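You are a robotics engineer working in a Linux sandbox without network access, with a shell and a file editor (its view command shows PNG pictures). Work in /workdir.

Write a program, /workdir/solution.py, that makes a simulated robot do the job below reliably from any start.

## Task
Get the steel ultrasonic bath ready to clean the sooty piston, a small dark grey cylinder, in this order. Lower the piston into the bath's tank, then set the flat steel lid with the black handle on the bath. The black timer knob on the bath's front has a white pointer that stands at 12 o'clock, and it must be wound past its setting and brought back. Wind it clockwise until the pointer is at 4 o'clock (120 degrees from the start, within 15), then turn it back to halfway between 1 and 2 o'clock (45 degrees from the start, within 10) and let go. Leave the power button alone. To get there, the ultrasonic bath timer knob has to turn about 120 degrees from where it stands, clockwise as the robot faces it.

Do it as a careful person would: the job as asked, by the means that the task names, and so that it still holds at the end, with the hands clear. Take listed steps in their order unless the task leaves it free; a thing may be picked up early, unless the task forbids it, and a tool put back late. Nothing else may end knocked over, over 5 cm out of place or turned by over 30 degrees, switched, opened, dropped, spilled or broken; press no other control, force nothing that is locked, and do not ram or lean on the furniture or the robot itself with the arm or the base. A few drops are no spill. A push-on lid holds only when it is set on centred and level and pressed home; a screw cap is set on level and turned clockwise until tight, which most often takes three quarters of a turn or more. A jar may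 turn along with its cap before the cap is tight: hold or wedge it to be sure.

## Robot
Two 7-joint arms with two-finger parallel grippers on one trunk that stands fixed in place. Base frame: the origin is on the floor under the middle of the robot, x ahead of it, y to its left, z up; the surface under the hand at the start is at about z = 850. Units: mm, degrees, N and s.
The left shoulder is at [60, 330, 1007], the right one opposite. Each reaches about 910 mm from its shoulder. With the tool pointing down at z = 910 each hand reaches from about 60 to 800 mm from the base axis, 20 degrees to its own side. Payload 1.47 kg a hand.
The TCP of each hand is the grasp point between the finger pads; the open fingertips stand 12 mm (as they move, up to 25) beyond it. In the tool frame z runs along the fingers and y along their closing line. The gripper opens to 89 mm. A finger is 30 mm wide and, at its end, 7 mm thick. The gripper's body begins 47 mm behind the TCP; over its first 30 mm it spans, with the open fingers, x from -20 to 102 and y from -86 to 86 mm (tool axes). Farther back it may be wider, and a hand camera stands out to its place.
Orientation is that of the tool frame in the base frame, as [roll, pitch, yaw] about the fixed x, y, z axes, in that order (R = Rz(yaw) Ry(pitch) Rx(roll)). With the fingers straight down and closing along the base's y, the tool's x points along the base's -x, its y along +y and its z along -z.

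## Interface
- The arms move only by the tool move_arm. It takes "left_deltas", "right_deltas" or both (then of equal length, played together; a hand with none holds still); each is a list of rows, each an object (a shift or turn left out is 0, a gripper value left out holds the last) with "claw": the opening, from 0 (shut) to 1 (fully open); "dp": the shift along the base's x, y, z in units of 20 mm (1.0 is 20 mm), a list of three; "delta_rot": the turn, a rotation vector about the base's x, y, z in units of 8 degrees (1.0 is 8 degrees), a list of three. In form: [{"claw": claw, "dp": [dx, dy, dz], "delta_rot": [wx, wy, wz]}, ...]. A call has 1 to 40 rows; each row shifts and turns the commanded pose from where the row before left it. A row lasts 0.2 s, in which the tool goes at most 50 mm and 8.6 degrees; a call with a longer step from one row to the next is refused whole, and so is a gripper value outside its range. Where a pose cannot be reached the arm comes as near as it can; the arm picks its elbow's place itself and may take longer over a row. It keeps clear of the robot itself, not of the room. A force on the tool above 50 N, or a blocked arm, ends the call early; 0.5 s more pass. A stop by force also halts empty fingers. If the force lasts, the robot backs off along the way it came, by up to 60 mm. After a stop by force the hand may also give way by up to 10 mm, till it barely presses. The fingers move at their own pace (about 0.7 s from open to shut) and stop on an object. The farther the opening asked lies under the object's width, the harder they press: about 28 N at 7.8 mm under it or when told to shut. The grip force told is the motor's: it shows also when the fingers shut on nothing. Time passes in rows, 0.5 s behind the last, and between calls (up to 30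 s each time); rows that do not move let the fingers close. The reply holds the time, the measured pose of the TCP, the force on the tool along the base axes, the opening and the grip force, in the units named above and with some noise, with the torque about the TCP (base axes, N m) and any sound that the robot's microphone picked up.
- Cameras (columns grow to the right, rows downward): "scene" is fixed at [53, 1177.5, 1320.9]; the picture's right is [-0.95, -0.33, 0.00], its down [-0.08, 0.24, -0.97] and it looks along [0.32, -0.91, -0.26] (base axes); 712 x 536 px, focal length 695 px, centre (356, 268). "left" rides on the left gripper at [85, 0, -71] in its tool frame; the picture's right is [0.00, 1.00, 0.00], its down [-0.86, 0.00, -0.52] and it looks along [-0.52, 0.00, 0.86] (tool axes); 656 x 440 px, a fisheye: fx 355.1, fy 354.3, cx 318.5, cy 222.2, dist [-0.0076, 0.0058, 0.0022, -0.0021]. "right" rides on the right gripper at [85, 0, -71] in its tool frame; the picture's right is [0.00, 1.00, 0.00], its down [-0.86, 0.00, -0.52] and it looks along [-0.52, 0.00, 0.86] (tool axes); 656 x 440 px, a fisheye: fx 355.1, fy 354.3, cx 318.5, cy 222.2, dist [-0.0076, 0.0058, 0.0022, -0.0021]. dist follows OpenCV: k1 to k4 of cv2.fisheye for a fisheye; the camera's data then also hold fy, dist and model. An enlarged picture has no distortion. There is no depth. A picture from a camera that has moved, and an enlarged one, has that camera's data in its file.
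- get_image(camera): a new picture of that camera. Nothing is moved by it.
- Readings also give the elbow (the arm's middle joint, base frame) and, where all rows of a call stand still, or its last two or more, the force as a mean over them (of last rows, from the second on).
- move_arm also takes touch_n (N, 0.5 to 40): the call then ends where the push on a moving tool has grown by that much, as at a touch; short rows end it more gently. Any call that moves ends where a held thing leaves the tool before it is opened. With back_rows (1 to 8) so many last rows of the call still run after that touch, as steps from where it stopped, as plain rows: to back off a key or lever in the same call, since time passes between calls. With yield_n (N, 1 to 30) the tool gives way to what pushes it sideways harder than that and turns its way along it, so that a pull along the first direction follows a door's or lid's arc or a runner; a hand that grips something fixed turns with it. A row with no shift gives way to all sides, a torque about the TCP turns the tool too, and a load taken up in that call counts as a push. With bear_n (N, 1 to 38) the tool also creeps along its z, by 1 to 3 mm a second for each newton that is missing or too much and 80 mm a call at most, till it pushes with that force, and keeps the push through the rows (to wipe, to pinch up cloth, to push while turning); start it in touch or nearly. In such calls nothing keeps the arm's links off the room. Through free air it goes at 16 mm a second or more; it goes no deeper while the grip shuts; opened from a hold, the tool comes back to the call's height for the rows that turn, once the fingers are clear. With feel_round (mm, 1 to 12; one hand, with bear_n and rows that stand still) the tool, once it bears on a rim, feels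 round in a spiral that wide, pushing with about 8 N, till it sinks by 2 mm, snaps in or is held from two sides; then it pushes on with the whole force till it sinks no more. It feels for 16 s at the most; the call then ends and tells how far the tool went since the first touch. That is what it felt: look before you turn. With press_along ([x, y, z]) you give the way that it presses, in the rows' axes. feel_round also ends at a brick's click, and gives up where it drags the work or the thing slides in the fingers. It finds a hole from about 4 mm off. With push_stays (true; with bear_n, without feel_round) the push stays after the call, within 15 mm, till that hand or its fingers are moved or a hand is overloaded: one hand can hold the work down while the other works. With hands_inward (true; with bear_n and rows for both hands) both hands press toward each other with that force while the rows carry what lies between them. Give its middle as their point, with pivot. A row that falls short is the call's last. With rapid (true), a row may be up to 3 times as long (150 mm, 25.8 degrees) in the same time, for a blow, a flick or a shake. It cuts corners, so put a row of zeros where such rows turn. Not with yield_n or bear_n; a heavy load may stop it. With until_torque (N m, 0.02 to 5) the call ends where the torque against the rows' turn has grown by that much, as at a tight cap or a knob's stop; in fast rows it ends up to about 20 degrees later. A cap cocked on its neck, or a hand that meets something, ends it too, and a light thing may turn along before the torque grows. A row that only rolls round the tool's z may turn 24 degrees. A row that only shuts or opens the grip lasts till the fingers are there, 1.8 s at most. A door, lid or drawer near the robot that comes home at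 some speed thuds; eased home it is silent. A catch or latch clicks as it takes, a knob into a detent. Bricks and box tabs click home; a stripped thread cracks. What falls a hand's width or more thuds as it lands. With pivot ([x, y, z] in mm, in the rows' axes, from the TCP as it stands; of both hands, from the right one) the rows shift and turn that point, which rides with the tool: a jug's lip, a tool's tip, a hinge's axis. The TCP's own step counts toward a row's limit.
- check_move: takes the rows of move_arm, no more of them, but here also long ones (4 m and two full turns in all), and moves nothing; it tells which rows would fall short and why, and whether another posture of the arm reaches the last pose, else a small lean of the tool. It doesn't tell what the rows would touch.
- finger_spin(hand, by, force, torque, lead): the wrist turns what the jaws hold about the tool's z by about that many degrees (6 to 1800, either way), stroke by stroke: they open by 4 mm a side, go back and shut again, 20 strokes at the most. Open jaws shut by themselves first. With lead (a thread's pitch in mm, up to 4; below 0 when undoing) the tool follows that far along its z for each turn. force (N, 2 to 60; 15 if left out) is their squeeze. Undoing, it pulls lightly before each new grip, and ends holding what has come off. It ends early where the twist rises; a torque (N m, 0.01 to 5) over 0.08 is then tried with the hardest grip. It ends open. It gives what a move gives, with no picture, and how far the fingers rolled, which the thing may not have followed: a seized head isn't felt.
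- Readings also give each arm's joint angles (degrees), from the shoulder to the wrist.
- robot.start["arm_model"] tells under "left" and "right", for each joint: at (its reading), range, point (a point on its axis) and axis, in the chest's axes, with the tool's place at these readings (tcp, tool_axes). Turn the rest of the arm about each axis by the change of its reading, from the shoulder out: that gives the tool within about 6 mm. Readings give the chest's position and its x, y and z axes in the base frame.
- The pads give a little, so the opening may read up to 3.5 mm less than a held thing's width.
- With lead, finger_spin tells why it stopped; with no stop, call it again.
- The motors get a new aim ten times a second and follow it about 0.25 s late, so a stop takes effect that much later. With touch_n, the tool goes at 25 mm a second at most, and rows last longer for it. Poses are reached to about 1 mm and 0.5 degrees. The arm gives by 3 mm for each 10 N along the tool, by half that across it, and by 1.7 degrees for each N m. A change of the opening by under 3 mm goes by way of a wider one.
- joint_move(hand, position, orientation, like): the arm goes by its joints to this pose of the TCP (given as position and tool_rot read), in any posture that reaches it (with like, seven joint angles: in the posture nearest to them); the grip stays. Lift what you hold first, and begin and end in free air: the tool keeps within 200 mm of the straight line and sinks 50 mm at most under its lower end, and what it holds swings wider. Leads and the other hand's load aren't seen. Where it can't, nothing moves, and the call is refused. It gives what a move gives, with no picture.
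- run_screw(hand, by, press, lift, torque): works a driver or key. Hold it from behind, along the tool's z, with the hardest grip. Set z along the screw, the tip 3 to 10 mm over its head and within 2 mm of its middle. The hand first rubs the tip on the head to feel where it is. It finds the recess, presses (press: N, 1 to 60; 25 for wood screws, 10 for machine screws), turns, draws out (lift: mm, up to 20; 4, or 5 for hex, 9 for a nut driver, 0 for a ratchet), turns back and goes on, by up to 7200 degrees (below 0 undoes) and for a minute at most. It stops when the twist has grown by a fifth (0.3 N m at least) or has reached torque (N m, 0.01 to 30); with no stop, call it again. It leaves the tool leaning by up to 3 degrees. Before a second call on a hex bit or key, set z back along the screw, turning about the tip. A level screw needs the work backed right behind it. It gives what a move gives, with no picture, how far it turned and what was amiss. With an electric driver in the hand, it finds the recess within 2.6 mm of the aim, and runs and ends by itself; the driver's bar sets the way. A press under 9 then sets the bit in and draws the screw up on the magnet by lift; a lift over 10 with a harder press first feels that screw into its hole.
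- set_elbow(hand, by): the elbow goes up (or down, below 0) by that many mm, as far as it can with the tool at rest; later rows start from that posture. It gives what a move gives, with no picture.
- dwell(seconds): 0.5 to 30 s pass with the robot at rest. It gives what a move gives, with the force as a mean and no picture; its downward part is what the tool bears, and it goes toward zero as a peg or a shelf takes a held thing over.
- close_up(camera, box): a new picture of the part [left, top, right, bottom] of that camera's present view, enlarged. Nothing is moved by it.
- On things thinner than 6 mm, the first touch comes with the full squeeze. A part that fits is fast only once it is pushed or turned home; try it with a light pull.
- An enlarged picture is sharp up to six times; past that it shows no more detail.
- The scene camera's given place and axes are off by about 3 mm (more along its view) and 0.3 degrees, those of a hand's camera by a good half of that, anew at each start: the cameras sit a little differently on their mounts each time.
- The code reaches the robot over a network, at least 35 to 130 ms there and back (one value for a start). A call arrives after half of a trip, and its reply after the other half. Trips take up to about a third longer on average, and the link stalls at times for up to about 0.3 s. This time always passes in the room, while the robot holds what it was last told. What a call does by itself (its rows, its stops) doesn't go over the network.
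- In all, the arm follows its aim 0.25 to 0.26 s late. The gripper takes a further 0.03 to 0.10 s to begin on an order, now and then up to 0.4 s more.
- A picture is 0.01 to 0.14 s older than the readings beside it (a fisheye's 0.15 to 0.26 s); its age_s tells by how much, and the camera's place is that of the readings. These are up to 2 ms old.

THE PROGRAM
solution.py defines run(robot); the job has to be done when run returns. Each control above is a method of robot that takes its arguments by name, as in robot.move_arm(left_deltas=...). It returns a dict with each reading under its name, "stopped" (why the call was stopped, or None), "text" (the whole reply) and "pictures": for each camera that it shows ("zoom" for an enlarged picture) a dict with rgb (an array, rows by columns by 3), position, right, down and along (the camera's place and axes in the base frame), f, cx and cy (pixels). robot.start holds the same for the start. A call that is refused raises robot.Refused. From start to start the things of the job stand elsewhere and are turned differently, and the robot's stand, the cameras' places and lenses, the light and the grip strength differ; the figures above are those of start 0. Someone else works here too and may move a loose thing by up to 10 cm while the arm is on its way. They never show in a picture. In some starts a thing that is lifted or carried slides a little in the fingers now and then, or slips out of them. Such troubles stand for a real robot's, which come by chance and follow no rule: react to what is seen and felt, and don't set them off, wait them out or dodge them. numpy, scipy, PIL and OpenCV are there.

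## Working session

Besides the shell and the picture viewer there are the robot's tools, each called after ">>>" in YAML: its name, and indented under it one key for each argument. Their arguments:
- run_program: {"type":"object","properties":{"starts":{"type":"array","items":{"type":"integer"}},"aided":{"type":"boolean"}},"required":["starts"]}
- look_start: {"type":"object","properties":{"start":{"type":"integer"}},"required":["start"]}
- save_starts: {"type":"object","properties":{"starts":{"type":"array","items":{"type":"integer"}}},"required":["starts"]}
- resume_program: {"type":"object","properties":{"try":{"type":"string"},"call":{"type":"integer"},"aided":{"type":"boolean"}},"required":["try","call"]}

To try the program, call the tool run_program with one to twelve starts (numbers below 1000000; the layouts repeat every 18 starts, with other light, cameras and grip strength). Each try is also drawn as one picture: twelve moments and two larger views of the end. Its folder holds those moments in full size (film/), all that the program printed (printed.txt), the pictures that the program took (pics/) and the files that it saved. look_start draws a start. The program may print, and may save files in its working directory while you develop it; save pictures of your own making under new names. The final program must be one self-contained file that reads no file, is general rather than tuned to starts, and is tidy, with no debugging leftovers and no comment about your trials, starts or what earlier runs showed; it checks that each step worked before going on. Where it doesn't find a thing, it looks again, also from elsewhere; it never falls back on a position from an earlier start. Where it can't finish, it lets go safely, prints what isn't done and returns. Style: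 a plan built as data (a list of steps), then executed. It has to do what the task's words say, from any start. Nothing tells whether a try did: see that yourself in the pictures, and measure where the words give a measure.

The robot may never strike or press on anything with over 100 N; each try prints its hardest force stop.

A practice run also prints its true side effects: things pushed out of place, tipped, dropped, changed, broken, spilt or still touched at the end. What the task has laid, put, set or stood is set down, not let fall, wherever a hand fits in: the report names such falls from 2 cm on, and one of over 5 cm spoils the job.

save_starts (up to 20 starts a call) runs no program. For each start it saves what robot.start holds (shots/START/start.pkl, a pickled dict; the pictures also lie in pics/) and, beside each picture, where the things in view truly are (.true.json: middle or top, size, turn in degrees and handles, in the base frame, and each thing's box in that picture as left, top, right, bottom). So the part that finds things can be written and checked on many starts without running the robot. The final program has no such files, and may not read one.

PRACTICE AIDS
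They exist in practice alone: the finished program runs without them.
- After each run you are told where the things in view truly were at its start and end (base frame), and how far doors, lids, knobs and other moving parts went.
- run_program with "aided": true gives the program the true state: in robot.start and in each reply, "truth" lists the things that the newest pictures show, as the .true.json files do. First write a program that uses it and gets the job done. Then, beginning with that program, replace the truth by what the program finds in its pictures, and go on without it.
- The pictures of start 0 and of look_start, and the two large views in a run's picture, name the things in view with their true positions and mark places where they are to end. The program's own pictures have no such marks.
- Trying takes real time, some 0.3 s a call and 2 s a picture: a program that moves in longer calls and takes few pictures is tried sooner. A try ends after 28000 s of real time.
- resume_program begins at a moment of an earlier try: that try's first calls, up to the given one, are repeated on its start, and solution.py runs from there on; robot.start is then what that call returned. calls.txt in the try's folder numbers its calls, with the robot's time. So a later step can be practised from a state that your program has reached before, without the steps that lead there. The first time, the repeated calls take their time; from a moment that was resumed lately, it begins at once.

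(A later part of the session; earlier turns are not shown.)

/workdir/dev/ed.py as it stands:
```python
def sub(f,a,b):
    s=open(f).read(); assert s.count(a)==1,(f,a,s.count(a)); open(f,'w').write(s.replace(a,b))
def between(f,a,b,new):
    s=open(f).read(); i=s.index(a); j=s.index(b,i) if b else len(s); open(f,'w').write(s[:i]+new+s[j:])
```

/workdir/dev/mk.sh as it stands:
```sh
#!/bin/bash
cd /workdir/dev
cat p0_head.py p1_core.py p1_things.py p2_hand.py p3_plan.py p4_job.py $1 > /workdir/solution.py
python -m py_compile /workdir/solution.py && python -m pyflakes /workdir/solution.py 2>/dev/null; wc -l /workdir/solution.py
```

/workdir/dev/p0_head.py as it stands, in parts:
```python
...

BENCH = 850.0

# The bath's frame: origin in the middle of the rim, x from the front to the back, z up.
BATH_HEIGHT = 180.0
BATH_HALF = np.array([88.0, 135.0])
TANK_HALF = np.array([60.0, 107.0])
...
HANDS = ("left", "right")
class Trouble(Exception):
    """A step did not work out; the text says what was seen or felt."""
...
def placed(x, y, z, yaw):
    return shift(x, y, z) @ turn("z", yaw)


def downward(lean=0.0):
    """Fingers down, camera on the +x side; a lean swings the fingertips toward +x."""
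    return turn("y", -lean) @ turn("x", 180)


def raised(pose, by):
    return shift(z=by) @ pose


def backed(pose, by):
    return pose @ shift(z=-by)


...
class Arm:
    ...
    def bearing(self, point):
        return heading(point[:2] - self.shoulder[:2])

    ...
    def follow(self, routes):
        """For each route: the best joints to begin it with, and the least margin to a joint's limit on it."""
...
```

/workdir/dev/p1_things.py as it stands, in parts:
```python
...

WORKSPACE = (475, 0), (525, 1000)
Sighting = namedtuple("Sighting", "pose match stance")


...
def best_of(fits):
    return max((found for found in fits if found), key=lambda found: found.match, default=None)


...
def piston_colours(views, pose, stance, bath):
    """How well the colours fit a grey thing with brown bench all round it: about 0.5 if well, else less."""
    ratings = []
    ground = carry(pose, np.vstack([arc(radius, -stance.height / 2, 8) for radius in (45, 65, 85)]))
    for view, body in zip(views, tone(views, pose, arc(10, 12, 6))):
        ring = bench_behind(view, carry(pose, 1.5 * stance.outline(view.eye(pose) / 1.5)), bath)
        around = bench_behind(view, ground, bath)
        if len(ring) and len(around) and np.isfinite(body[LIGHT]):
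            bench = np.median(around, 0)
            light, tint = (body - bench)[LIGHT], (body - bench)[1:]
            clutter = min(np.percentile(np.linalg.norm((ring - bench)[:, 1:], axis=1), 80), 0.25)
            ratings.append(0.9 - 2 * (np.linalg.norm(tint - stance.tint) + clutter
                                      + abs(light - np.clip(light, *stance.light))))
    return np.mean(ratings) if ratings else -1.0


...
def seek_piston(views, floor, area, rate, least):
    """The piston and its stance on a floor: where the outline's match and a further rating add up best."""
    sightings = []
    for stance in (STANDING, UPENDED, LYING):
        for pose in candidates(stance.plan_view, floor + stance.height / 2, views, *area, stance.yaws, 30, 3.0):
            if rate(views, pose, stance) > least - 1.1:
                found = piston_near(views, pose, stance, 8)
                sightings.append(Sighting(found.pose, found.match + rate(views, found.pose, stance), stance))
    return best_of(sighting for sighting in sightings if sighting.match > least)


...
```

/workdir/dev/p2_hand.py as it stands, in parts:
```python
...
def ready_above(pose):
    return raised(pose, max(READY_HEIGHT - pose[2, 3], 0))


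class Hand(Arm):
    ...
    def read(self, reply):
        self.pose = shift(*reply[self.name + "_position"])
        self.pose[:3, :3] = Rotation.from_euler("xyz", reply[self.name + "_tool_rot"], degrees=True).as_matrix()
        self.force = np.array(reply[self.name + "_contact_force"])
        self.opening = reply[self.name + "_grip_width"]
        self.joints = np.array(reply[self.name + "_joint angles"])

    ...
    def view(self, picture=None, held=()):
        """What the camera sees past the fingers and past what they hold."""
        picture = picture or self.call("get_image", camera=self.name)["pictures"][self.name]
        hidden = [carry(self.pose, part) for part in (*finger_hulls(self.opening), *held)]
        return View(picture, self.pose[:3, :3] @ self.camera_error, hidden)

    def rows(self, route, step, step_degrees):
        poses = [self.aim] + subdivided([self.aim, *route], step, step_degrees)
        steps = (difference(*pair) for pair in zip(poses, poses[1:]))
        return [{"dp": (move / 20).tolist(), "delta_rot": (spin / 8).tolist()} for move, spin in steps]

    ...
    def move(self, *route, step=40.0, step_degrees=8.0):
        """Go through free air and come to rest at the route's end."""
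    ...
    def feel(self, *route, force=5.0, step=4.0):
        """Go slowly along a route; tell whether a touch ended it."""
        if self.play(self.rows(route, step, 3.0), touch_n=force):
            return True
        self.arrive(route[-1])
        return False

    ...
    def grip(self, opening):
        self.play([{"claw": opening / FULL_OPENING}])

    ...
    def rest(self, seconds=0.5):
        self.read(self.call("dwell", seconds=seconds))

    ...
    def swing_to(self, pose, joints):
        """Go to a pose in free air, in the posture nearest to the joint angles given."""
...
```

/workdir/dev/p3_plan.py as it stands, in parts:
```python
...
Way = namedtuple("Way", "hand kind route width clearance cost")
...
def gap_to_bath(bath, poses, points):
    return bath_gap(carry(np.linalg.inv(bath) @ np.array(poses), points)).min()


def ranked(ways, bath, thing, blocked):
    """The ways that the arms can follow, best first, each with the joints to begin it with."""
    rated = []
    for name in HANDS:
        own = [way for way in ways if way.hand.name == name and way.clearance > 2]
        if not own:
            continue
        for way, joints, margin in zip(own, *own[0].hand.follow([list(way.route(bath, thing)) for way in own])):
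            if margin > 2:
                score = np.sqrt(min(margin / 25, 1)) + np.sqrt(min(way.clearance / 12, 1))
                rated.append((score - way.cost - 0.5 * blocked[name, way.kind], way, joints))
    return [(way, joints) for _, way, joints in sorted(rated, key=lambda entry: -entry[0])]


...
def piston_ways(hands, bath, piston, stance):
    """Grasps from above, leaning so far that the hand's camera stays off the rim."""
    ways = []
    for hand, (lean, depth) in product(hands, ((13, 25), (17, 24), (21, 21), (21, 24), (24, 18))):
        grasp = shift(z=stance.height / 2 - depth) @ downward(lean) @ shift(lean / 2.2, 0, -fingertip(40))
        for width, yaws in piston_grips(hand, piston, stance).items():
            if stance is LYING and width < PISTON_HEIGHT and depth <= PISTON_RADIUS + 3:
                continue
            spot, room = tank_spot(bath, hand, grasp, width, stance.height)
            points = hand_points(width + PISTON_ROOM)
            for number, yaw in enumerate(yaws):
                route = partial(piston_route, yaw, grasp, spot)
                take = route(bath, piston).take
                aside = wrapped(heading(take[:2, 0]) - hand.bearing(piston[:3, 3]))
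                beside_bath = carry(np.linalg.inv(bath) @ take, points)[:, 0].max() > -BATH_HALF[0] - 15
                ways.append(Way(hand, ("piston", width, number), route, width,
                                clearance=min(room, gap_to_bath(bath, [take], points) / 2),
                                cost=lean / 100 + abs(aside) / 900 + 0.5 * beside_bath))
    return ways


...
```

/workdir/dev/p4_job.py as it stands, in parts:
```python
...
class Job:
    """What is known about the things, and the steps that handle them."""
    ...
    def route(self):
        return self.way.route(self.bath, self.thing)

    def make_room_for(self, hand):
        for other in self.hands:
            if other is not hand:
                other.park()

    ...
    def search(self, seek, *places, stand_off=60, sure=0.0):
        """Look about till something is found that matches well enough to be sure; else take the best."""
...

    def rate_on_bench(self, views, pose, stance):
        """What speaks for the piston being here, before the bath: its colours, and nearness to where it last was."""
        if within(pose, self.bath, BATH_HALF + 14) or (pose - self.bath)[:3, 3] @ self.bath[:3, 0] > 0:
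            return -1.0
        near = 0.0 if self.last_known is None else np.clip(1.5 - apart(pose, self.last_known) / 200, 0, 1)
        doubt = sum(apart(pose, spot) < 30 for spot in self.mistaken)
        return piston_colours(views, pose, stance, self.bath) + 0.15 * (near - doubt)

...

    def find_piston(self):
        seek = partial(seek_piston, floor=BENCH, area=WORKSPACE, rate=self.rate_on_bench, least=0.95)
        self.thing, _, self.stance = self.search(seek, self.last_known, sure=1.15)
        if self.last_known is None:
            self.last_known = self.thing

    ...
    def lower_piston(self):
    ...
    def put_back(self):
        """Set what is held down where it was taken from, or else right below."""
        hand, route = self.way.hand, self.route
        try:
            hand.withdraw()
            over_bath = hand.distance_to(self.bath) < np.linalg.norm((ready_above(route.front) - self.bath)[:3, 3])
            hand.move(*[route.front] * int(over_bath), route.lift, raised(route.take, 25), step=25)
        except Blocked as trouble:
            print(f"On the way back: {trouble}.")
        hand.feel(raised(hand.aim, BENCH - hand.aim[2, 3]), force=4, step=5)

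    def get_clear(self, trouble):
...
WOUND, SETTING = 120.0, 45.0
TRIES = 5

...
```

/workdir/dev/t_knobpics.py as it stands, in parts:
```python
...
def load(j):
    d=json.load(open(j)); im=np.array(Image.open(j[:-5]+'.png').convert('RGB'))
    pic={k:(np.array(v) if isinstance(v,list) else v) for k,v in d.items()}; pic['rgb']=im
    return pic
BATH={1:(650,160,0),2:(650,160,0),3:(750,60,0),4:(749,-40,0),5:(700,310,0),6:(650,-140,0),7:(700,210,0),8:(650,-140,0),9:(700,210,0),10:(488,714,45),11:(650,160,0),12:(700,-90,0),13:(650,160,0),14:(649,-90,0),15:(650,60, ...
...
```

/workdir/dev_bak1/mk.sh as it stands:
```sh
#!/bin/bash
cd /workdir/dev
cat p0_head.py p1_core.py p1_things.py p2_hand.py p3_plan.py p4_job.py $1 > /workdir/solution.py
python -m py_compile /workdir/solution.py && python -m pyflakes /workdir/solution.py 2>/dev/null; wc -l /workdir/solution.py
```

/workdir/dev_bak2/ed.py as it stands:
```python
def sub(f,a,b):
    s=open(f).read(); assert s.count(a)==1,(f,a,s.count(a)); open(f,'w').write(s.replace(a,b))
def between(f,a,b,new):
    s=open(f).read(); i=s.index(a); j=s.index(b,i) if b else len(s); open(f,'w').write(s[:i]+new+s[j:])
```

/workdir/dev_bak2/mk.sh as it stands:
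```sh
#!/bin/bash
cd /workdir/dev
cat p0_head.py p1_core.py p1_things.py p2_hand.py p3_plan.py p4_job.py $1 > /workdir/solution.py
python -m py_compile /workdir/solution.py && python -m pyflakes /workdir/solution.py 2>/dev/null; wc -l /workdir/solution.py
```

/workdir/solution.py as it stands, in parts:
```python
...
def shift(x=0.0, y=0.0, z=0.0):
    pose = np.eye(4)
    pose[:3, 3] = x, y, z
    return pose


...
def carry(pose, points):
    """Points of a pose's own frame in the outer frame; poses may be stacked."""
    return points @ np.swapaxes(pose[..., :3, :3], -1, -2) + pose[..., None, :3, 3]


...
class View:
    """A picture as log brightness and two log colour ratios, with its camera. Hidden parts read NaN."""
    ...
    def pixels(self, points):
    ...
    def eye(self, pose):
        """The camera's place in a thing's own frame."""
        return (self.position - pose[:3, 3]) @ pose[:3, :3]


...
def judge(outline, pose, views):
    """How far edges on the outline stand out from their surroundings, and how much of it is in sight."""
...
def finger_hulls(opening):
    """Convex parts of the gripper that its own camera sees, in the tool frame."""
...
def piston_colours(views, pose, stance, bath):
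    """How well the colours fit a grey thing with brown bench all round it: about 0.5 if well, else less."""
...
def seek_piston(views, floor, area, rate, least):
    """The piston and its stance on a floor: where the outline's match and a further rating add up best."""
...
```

View /tmp/p.png

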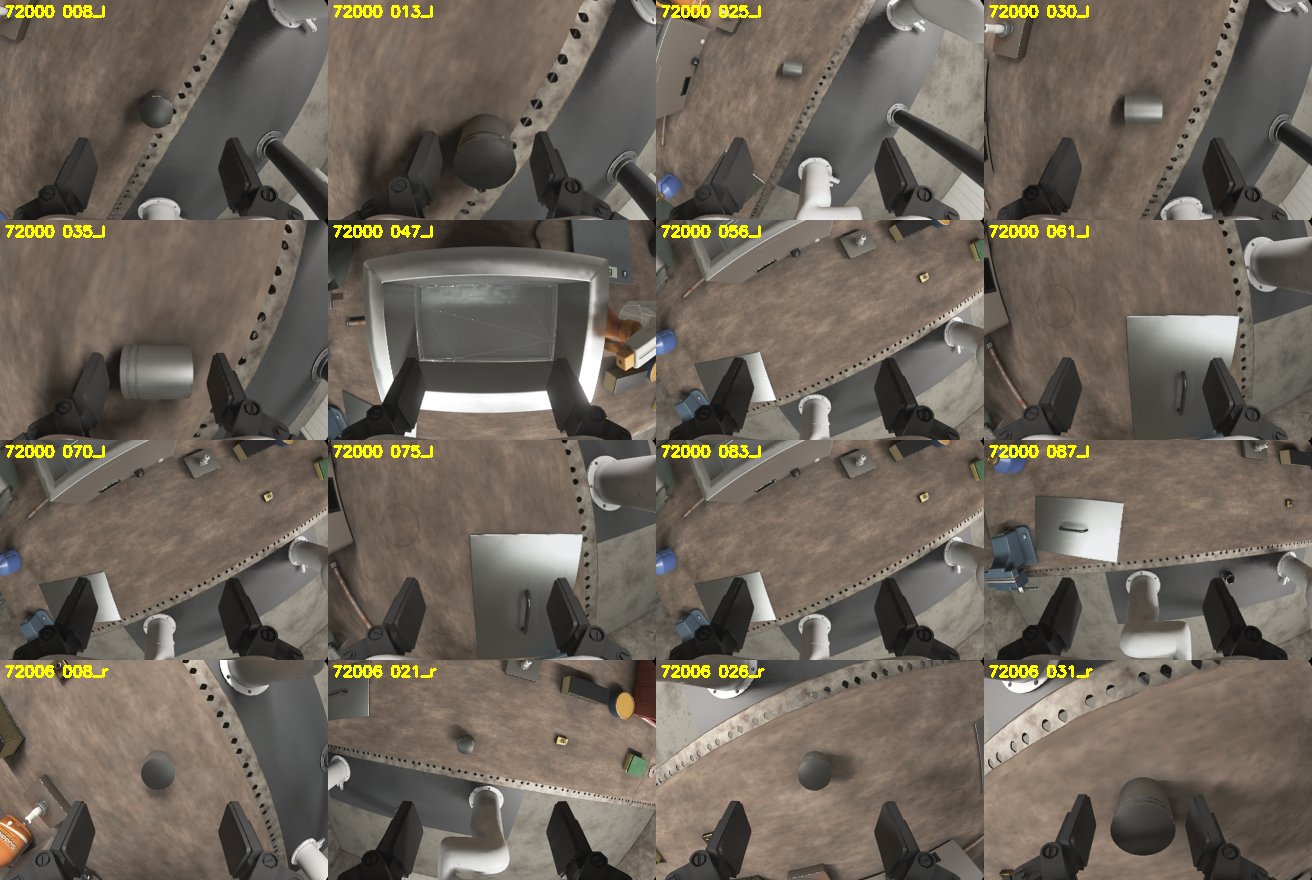

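```bash
cd /workdir; grep -l -i "piston.*slipped\|piston.*no longer held" runs/*/printed.txt | while read f; do echo "$f $(grep -c -i 'piston.*slipped\|piston.*no longer held' $f) $(grep -o '^Done\|^Not done' $f)"; done; ls runs | wc -l
cd dev; cat > dev_plate.py <<'EOF'

# ================= DEV plate
import pickle
np.set_printoptions(precision=1, suppress=True, linewidth=200)
def run(robot):
    pics = {c: robot.get_image(camera=c) for c in HANDS}
    st = dict(robot.start); st.update(pics['right']); st['pictures'] = {c: pics[c]['pictures'][c] for c in HANDS}
    robot.start = st
    job = Job(robot)
    hand = job.hands[0]; job.make_room_for(hand)
    for x, y, z, yaw in ((200, 30, 1140, 180), (100, 60, 1140, -90), (150, 50, 1100, -135)):
        pose = placed(x, y, z, yaw) @ downward()
        try:
            j, m = hand.follow([[pose]]); hand.swing_to(pose, j[0]); hand.rest(); hand.view(); print('ok', x, y, z, yaw, m)
        except Trouble as e: print(x, y, z, yaw, e)
    for (x, y), yaw in product(((63, 4), (-68, -42), (120, 100), (0, -100), (0, 100)), (0, -45, -90, -135)):
        top = placed(x, y, 1140, yaw) @ downward(13); low = placed(x, y, 783, yaw) @ downward(13)
        j, m = hand.follow([[top, low]])
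        r = robot.check_move(left_deltas=hand.rows([top, raised(low, 110), low], 1000, 90))
        print(x, y, yaw, m, r['text'][:230].replace('\n', ' '))
EOF
./mk.sh dev_plate.py
```

```text
runs/008_start10/printed.txt 1 Not done
runs/009_start0/printed.txt 2 Not done
runs/010_start1/printed.txt 1 Not done
runs/010_start6/printed.txt 1 Done
runs/011_start1/printed.txt 2 Not done
runs/011_start17/printed.txt 1 Not done
runs/011_start2/printed.txt 1 
runs/015_start2/printed.txt 1 Done
runs/015_start5/printed.txt 1 Done
runs/016_start18019/printed.txt 1 Not done
runs/024_start72000/printed.txt 2 Not done
runs/024_start72007/printed.txt 1 Done
81
1325 /workdir/solution.py
```

>>> resume_program:
  try: "024_start72000"
  call: 45

```text
start 72000: the program ran to its end; ended at 94 s after 33 calls; force stops 0; side effects: none; picture: runs/025_start72000/film.png
truly, at the start (base frame, mm): sooty piston middle [229.0, 7.0, 873.0], turned 47.0 degrees; bath top [650.0, 160.0, 910.0], turned -90.0 degrees; bath lid middle [325.0, 492.0, 866.0], turned -105.0 degrees; ultrasonic bath middle [650.0, 160.0, 940.0], turned -90.0 degrees; ultrasonic bath timer knob middle [553.0, 126.0, 882.0], turned to 0.0 degrees (shut 0.0, open 270.0); degreaser bottle trigger middle [640.0, 9.0, 1030.0], turned to -0.0 degrees (shut 0.0, open 20.0); new spark plug middle [510.0, -30.0, 894.0], turned -90.0 degrees; degreaser bottle middle [650.0, -20.0, 962.0], turned -70.0 degrees; spark plug stand middle [510.0, -30.0, 861.0], turned -90.0 degrees; new air filter middle [500.0, -200.0, 877.0], turned -86.0 degrees; measuring jug middle [650.0, -220.0, 922.0], turned -70.0 degrees; brass jet block middle [350.0, -180.0, 858.0], turned -90.0 degrees
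truly, at the end (base frame, mm): sooty piston middle [277.0, 68.0, 870.0], turned 139.0 degrees; bath top [650.0, 160.0, 910.0], turned -90.0 degrees; bath lid middle [325.0, 492.0, 866.0], turned -105.0 degrees; ultrasonic bath middle [650.0, 160.0, 940.0], turned -90.0 degrees; ultrasonic bath timer knob middle [553.0, 126.0, 882.0], turned to 0.0 degrees (shut 0.0, open 270.0); spare sprocket middle [350.0, -650.0, 852.0], turned -90.0 degrees; sponge middle [350.0, -500.0, 866.0]; brass jet block middle [350.0, -180.0, 858.0], turned -90.0 degrees; new spark plug middle [510.0, -30.0, 894.0], turned -90.0 degrees; spark plug stand middle [510.0, -30.0, 861.0], turned -90.0 degrees
truly, parts that move: ultrasonic bath timer knob turns from 0 (shut) to 270 (open) degrees: 0 at the start, 0 to 0 on the way, 0 at the end; degreaser bottle trigger turns from 0 (shut) to 20 (open) degrees: -0 at the start, -0 to -0 on the way, -0 at the end; bottom third small-parts cabinet drawer slides from 0 (shut) to 125 (open) mm: 0 at the start, 0 to 0 on the way, 0 at the end; bottom second small-parts cabinet drawer slides from 0 (shut) to 125 (open) mm: 0 at the start, 0 to 0 on the way, 0 at the end; bottom right small-parts cabinet drawer slides from 0 (shut) to 125 (open) mm: 0 at the start, 0 to 0 on the way, 0 at the end; third third small-parts cabinet drawer slides from 0 (shut) to 125 (open) mm: 0 at the start, 0 to 0 on the way, 0 at the end; bottom left small-parts cabinet drawer slides from 0 (shut) to 125 (open) mm: 0 at the start, 0 to 0 on the way, 0 at the end; third second small-parts cabinet drawer slides from 0 (shut) to 125 (open) mm: 0 at the start, 0 to 0 on the way, 0 at the end
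ok 200 30 1140 180 [60.]
ok 100 60 1140 -90 [60.2]
ok 150 50 1100 -135 [54.6]
63 4 0 [24.5] every row is in reach
63 4 -45 [16.9] every row is in reach
63 4 -90 [12.1] every row is in reach
63 4 -135 [17.1] every row is in reach
-68 -42 0 [41.3] left hand would fall short: row 2, 3, 4 (row 2: the arm would meet the robot's body; short by 83.0 mm and 47.0 degrees; no clear posture reaches the last pose from here)
-68 -42 -45 [33.2] left hand would fall short: row 2, 3, 4 (row 2: the arm would meet the robot's body; short by 96.0 mm and 36.0 degrees; no clear posture reaches the last pose from here)
-68 -42 -90 [26.6] left hand would fall short: row 1, 2, 3 (row 1: the arm would meet the robot's body; short by 82.0 mm and 16.0 degrees; no clear posture reaches the last pose from here)
-68 -42 -135 [27.5] left hand would fall short: row 1, 2, 3 (row 1: the arm would meet the robot's body; short by 49.0 mm and 3.0 degrees; no clear posture reaches the last pose from here)
120 100 0 [4.8] every row is in reach
120 100 -45 [0.8] every row is in reach
120 100 -90 [-9.1] every row is in reach
120 100 -135 [5.] every row is in reach
0 -100 0 [47.8] left hand would fall short: row 2, 3, 4 (row 2: the arm would meet the robot's body; short by 13.0 mm and 8.0 degrees; another posture of the arm reaches the last pose)
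0 -100 -45 [39.4] every row is in reach
0 -100 -90 [33.6] left hand would fall short: row 2, 3 (row 2: the arm would meet the other arm; short by 108.0 mm and 0.0 degrees; another posture of the arm reaches the last pose)
0 -100 -135 [36.9] every row is in reach
0 100 0 [10.1] every row is in reach
0 100 -45 [1.7] every row is in reach
0 100 -90 [-10.7] every row is in reach
0 100 -135 [0.8] every row is in reach
```

```bash
cd /workdir; ls runs/025_start72000/pics/*.png | tr '\n' ' '; python - <<'EOF'
import glob, numpy as np, cv2
from PIL import Image
fs=sorted(glob.glob('/workdir/runs/025_start72000/pics/*_left.png'))[-3:]+['/workdir/runs/024_start72000/pics/087_left.png']
ims=[np.array(Image.open(f).convert('RGB')) for f in fs]
Image.fromarray(np.vstack([np.hstack(ims[:2]),np.hstack(ims[2:])])).save('/tmp/p.png')
EOF
```

```text
runs/025_start72000/pics/056_left.png runs/025_start72000/pics/057_left.png runs/025_start72000/pics/058_right.png runs/025_start72000/pics/065_left.png runs/025_start72000/pics/069_left.png runs/025_start72000/pics/072_left.png 
```

View /tmp/p.png

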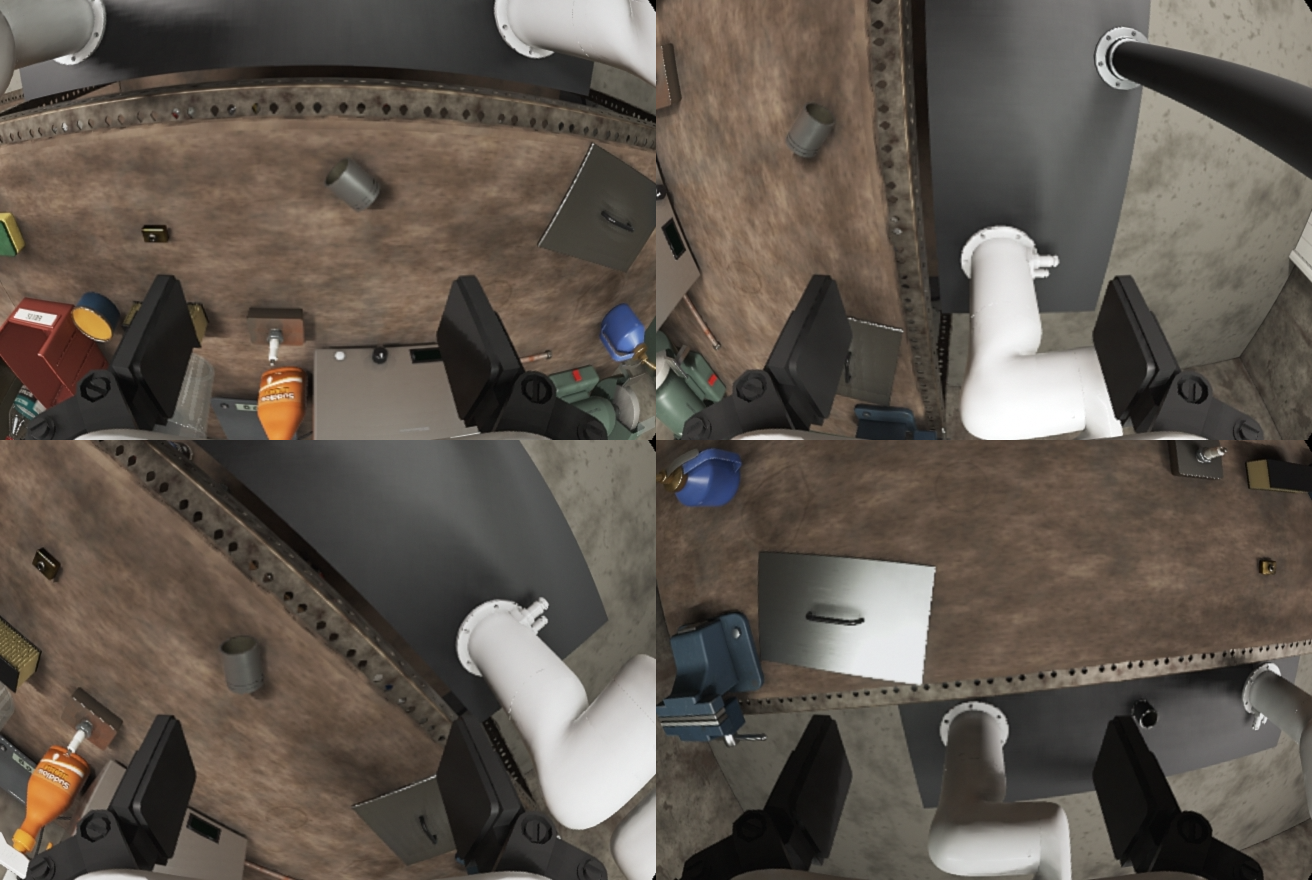

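```bash
cd /workdir; dev/mk.sh >/dev/null; cat > dev/t_off.py <<'EOF'
import glob, json, sys, numpy as np, cv2, types
from functools import partial
from PIL import Image
sys.path.insert(0,'/workdir'); sys.path.insert(0,'/workdir/dev')
import solution as S
from t_knobpics import BATH, load
BATH[0]=(650,160,0)
np.set_printoptions(precision=1, suppress=True, linewidth=200)
cam=np.eye(4); cam[:3,:3]=S.Rotation.from_matrix(np.array([[0,1,0],[-.857,0,-.515],[-.515,0,.857]]).T).as_matrix(); cam[:3,3]=85,0,-71
def view(j,opening=89):
    pic=load(j); P=np.eye(4); P[:3,:3]=np.array([pic['right'],pic['down'],pic['along']]).T; P[:3,3]=pic['position']
    T=P@np.linalg.inv(cam)
    return S.View(pic,0.0,[S.carry(T,p) for p in S.finger_hulls(opening)]),pic
def job_for(r):
    x,y,a=BATH[int(r.split('start')[1])%18]
    job=S.Job.__new__(S.Job); job.bath=S.placed(x,y,1030,a); job.last_known=None; job.mistaken=[]
    return job
if __name__=='__main__':
  r=sys.argv[1]; job=job_for(r); job.last_known=S.shift(480,160,850); tiles=[]
  for n in sys.argv[2:]:
    v,pic=view(glob.glob(f'/workdir/runs/{r}/pics/{n}_*.json')[0])
    s=S.seek_piston([v],S.BENCH,S.WORKSPACE,job.rate_on_bench,0.8)
    im=pic['rgb'].copy()
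    if s:
        print(n,s.pose[:3,3],s.stance.outline.__name__,round(s.match,2),'colour',round(S.piston_colours([v],s.pose,s.stance,job.bath),2), 'fit', S.judge(s.stance.outline,s.pose,[v])[1:])
        px=v.pixels(S.carry(s.pose,s.stance.outline(v.eye(s.pose)))).reshape(-1,2); c=px.mean(0)
        im=cv2.resize(cv2.getRectSubPix(im,(100,100),(float(c[0]),float(c[1]))),(300,300),interpolation=cv2.INTER_CUBIC)
        for p in px: cv2.circle(im,tuple(((p-c)*3+150).astype(int)),1,(0,255,0))
        tiles.append(im)
    else: print(n,None)
  if tiles: Image.fromarray(np.hstack(tiles)).save('/tmp/p.png')
EOF
python dev/t_off.py 024_start72000 056 070 083 087
```

```text
056 [355.  363.4 870. ] lying_outline 1.38 colour 0.58 fit (np.float64(0.7513771577486915), np.float64(0.6428571428571429))
070 [354.9 363.4 870. ] lying_outline 1.16 colour 0.4 fit (np.float64(0.7210473033998693), np.float64(0.7142857142857143))
083 [363.6 369.2 870. ] lying_outline 1.17 colour 0.43 fit (np.float64(0.690884385539704), np.float64(0.6071428571428571))
087 [191.7 725.6 873.5] standing_outline 0.83 colour 0.24 fit (np.float64(0.5941566772513337), np.float64(1.0))
```

View /tmp/p.png

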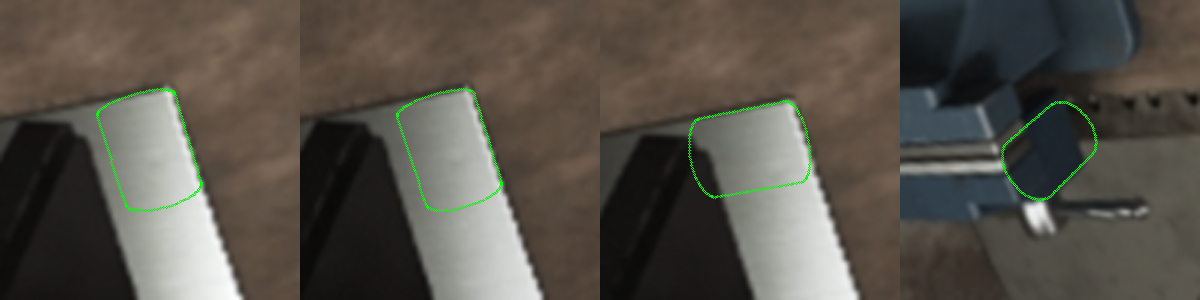

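```bash
cd /workdir/dev; grep -n "^BENCH = " *.py | head -3; python - <<'EOF'
from ed import *
import glob
def anywhere(a,b):
    fs=[f for f in sorted(glob.glob('p[0-9]_*.py')) if a in open(f).read()]
    assert len(fs)==1,(a,fs)
    sub(fs[0],a,b)
anywhere('''BENCH = 850.0
''','''BENCH = 850.0

# The blank plate that the robot's arms stand on, below the bench's edge; what rolls off the bench may land on it.
MOUNT, MOUNT_FRONT = 740.0, 165.0
''')
anywhere('''WORKSPACE = (475, 0), (525, 1000)
''','''WORKSPACE = (475, 0), (525, 1000)
MOUNT_AREA = (45, 0), (105, 240)
''')
anywhere('''    """How well the colours fit a grey thing with brown bench all round it: about 0.5 if well, else less."""
    ratings = []
''','''    """How well the colours fit a grey thing with brown bench all round it: about 0.5 if well, else less."""
    if pose[2, 3] < BENCH:
        return 0.5
    ratings = []
''')
anywhere('''                sightings.append(Sighting(found.pose, found.match + rate(views, found.pose, stance), stance))
''','''                match = found.match * found.seen + rate(views, found.pose, stance)
                sightings.append(Sighting(found.pose, match, stance))
''')
anywhere('''def ranked(ways, bath, thing, blocked):
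''','''def gap_to_bench_edge(take, points):
    """For a grasp below the bench: how far the hand, coming and going, stays on the robot's side of it."""
    if take[2, 3] > BENCH:
        return np.inf
    swept = carry(np.array([take, backed(take, 60)]), points)
    return MOUNT_FRONT - swept[swept[..., 2] < BENCH + 10, 0].max()


def ranked(ways, bath, thing, blocked):
''')
anywhere('''                ways.append(Way(hand, ("piston", width, number), route, width,
                                clearance=min(room, gap_to_bath(bath, [take], points) / 2),
''','''                gap = min(gap_to_bath(bath, [take], points) / 2, gap_to_bench_edge(take, points))
                ways.append(Way(hand, ("piston", width, number), route, width, clearance=min(room, gap),
''')
anywhere('''    def rate_on_bench(self, views, pose, stance):''','''    def rate_outside(self, views, pose, stance):''')
anywhere('''    def find_piston(self):
        seek = partial(seek_piston, floor=BENCH, area=WORKSPACE, rate=self.rate_on_bench, least=0.95)
        self.thing, _, self.stance = self.search(seek, self.last_known, sure=1.15)
''','''    def seek_outside(self, views):
        floors = [(BENCH, WORKSPACE)]
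        if all(view.position[0] < MOUNT_FRONT for view in views):
            floors.append((MOUNT, MOUNT_AREA))
        return best_of(seek_piston(views, *floor, self.rate_outside, 0.95) for floor in floors)

    def find_piston(self):
        places = [] if self.last_known is None else [self.last_known, shift(*MOUNT_AREA[0], MOUNT)]
        self.thing, _, self.stance = self.search(self.seek_outside, *places, sure=1.15)
''')
anywhere('''        hand.feel(raised(hand.aim, BENCH - hand.aim[2, 3]), force=4, step=5)
''','''        hand.feel(raised(hand.aim, min(BENCH, route.take[2, 3] - 10) - hand.aim[2, 3]), force=4, step=5)
''')
anywhere('TRIES = 5','TRIES = 7')
EOF
cat > dev_mount.py <<'EOF'

# ================= DEV: let the piston go over the mount (practice only)
_first = [True]
def _drop(job):
    if not _first[0]: return Job.lower_piston(job)
    _first[0] = False; hand = job.way.hand
    rng = np.random.default_rng(int(abs(hand.pose[0, 3] * 977 + hand.pose[1, 3] * 131)))
    x, y = rng.uniform(10, 120), -np.sign(hand.shoulder[1]) * rng.uniform(-40, 170)
    tilt = rng.choice([0, 50, 60]); z = 790 if tilt == 0 else rng.uniform(800, 830)
    b = hand.bearing(np.array([x, y, 0]))
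    top = placed(x, y, 1140, b) @ downward(13)
    hand.move(ready_above(hand.aim)); hand.swing_to(top, hand.follow([[top]])[0][0])
    hand.move(placed(x, y, z, b) @ downward(13 + tilt * 0.8))
    hand.grip(80); hand.move(top)
    print('dev: let go at', round(x), round(y), round(z), tilt)
    job.carrying = False; job.last_known = shift(300, y, BENCH); job.views = []; hand.grip(89)
    raise Trouble('dev')
PLAN = [s._replace(action=_drop, back_to='find the piston') if s.name.startswith('lower') else s for s in PLAN[:7]]
EOF
cat dev_mount.py dev_tail.py > dev_both.py; ./mk.sh dev_both.py
```

```text
p0_head.py:14:BENCH = 850.0
1416 /workdir/solution.py
```

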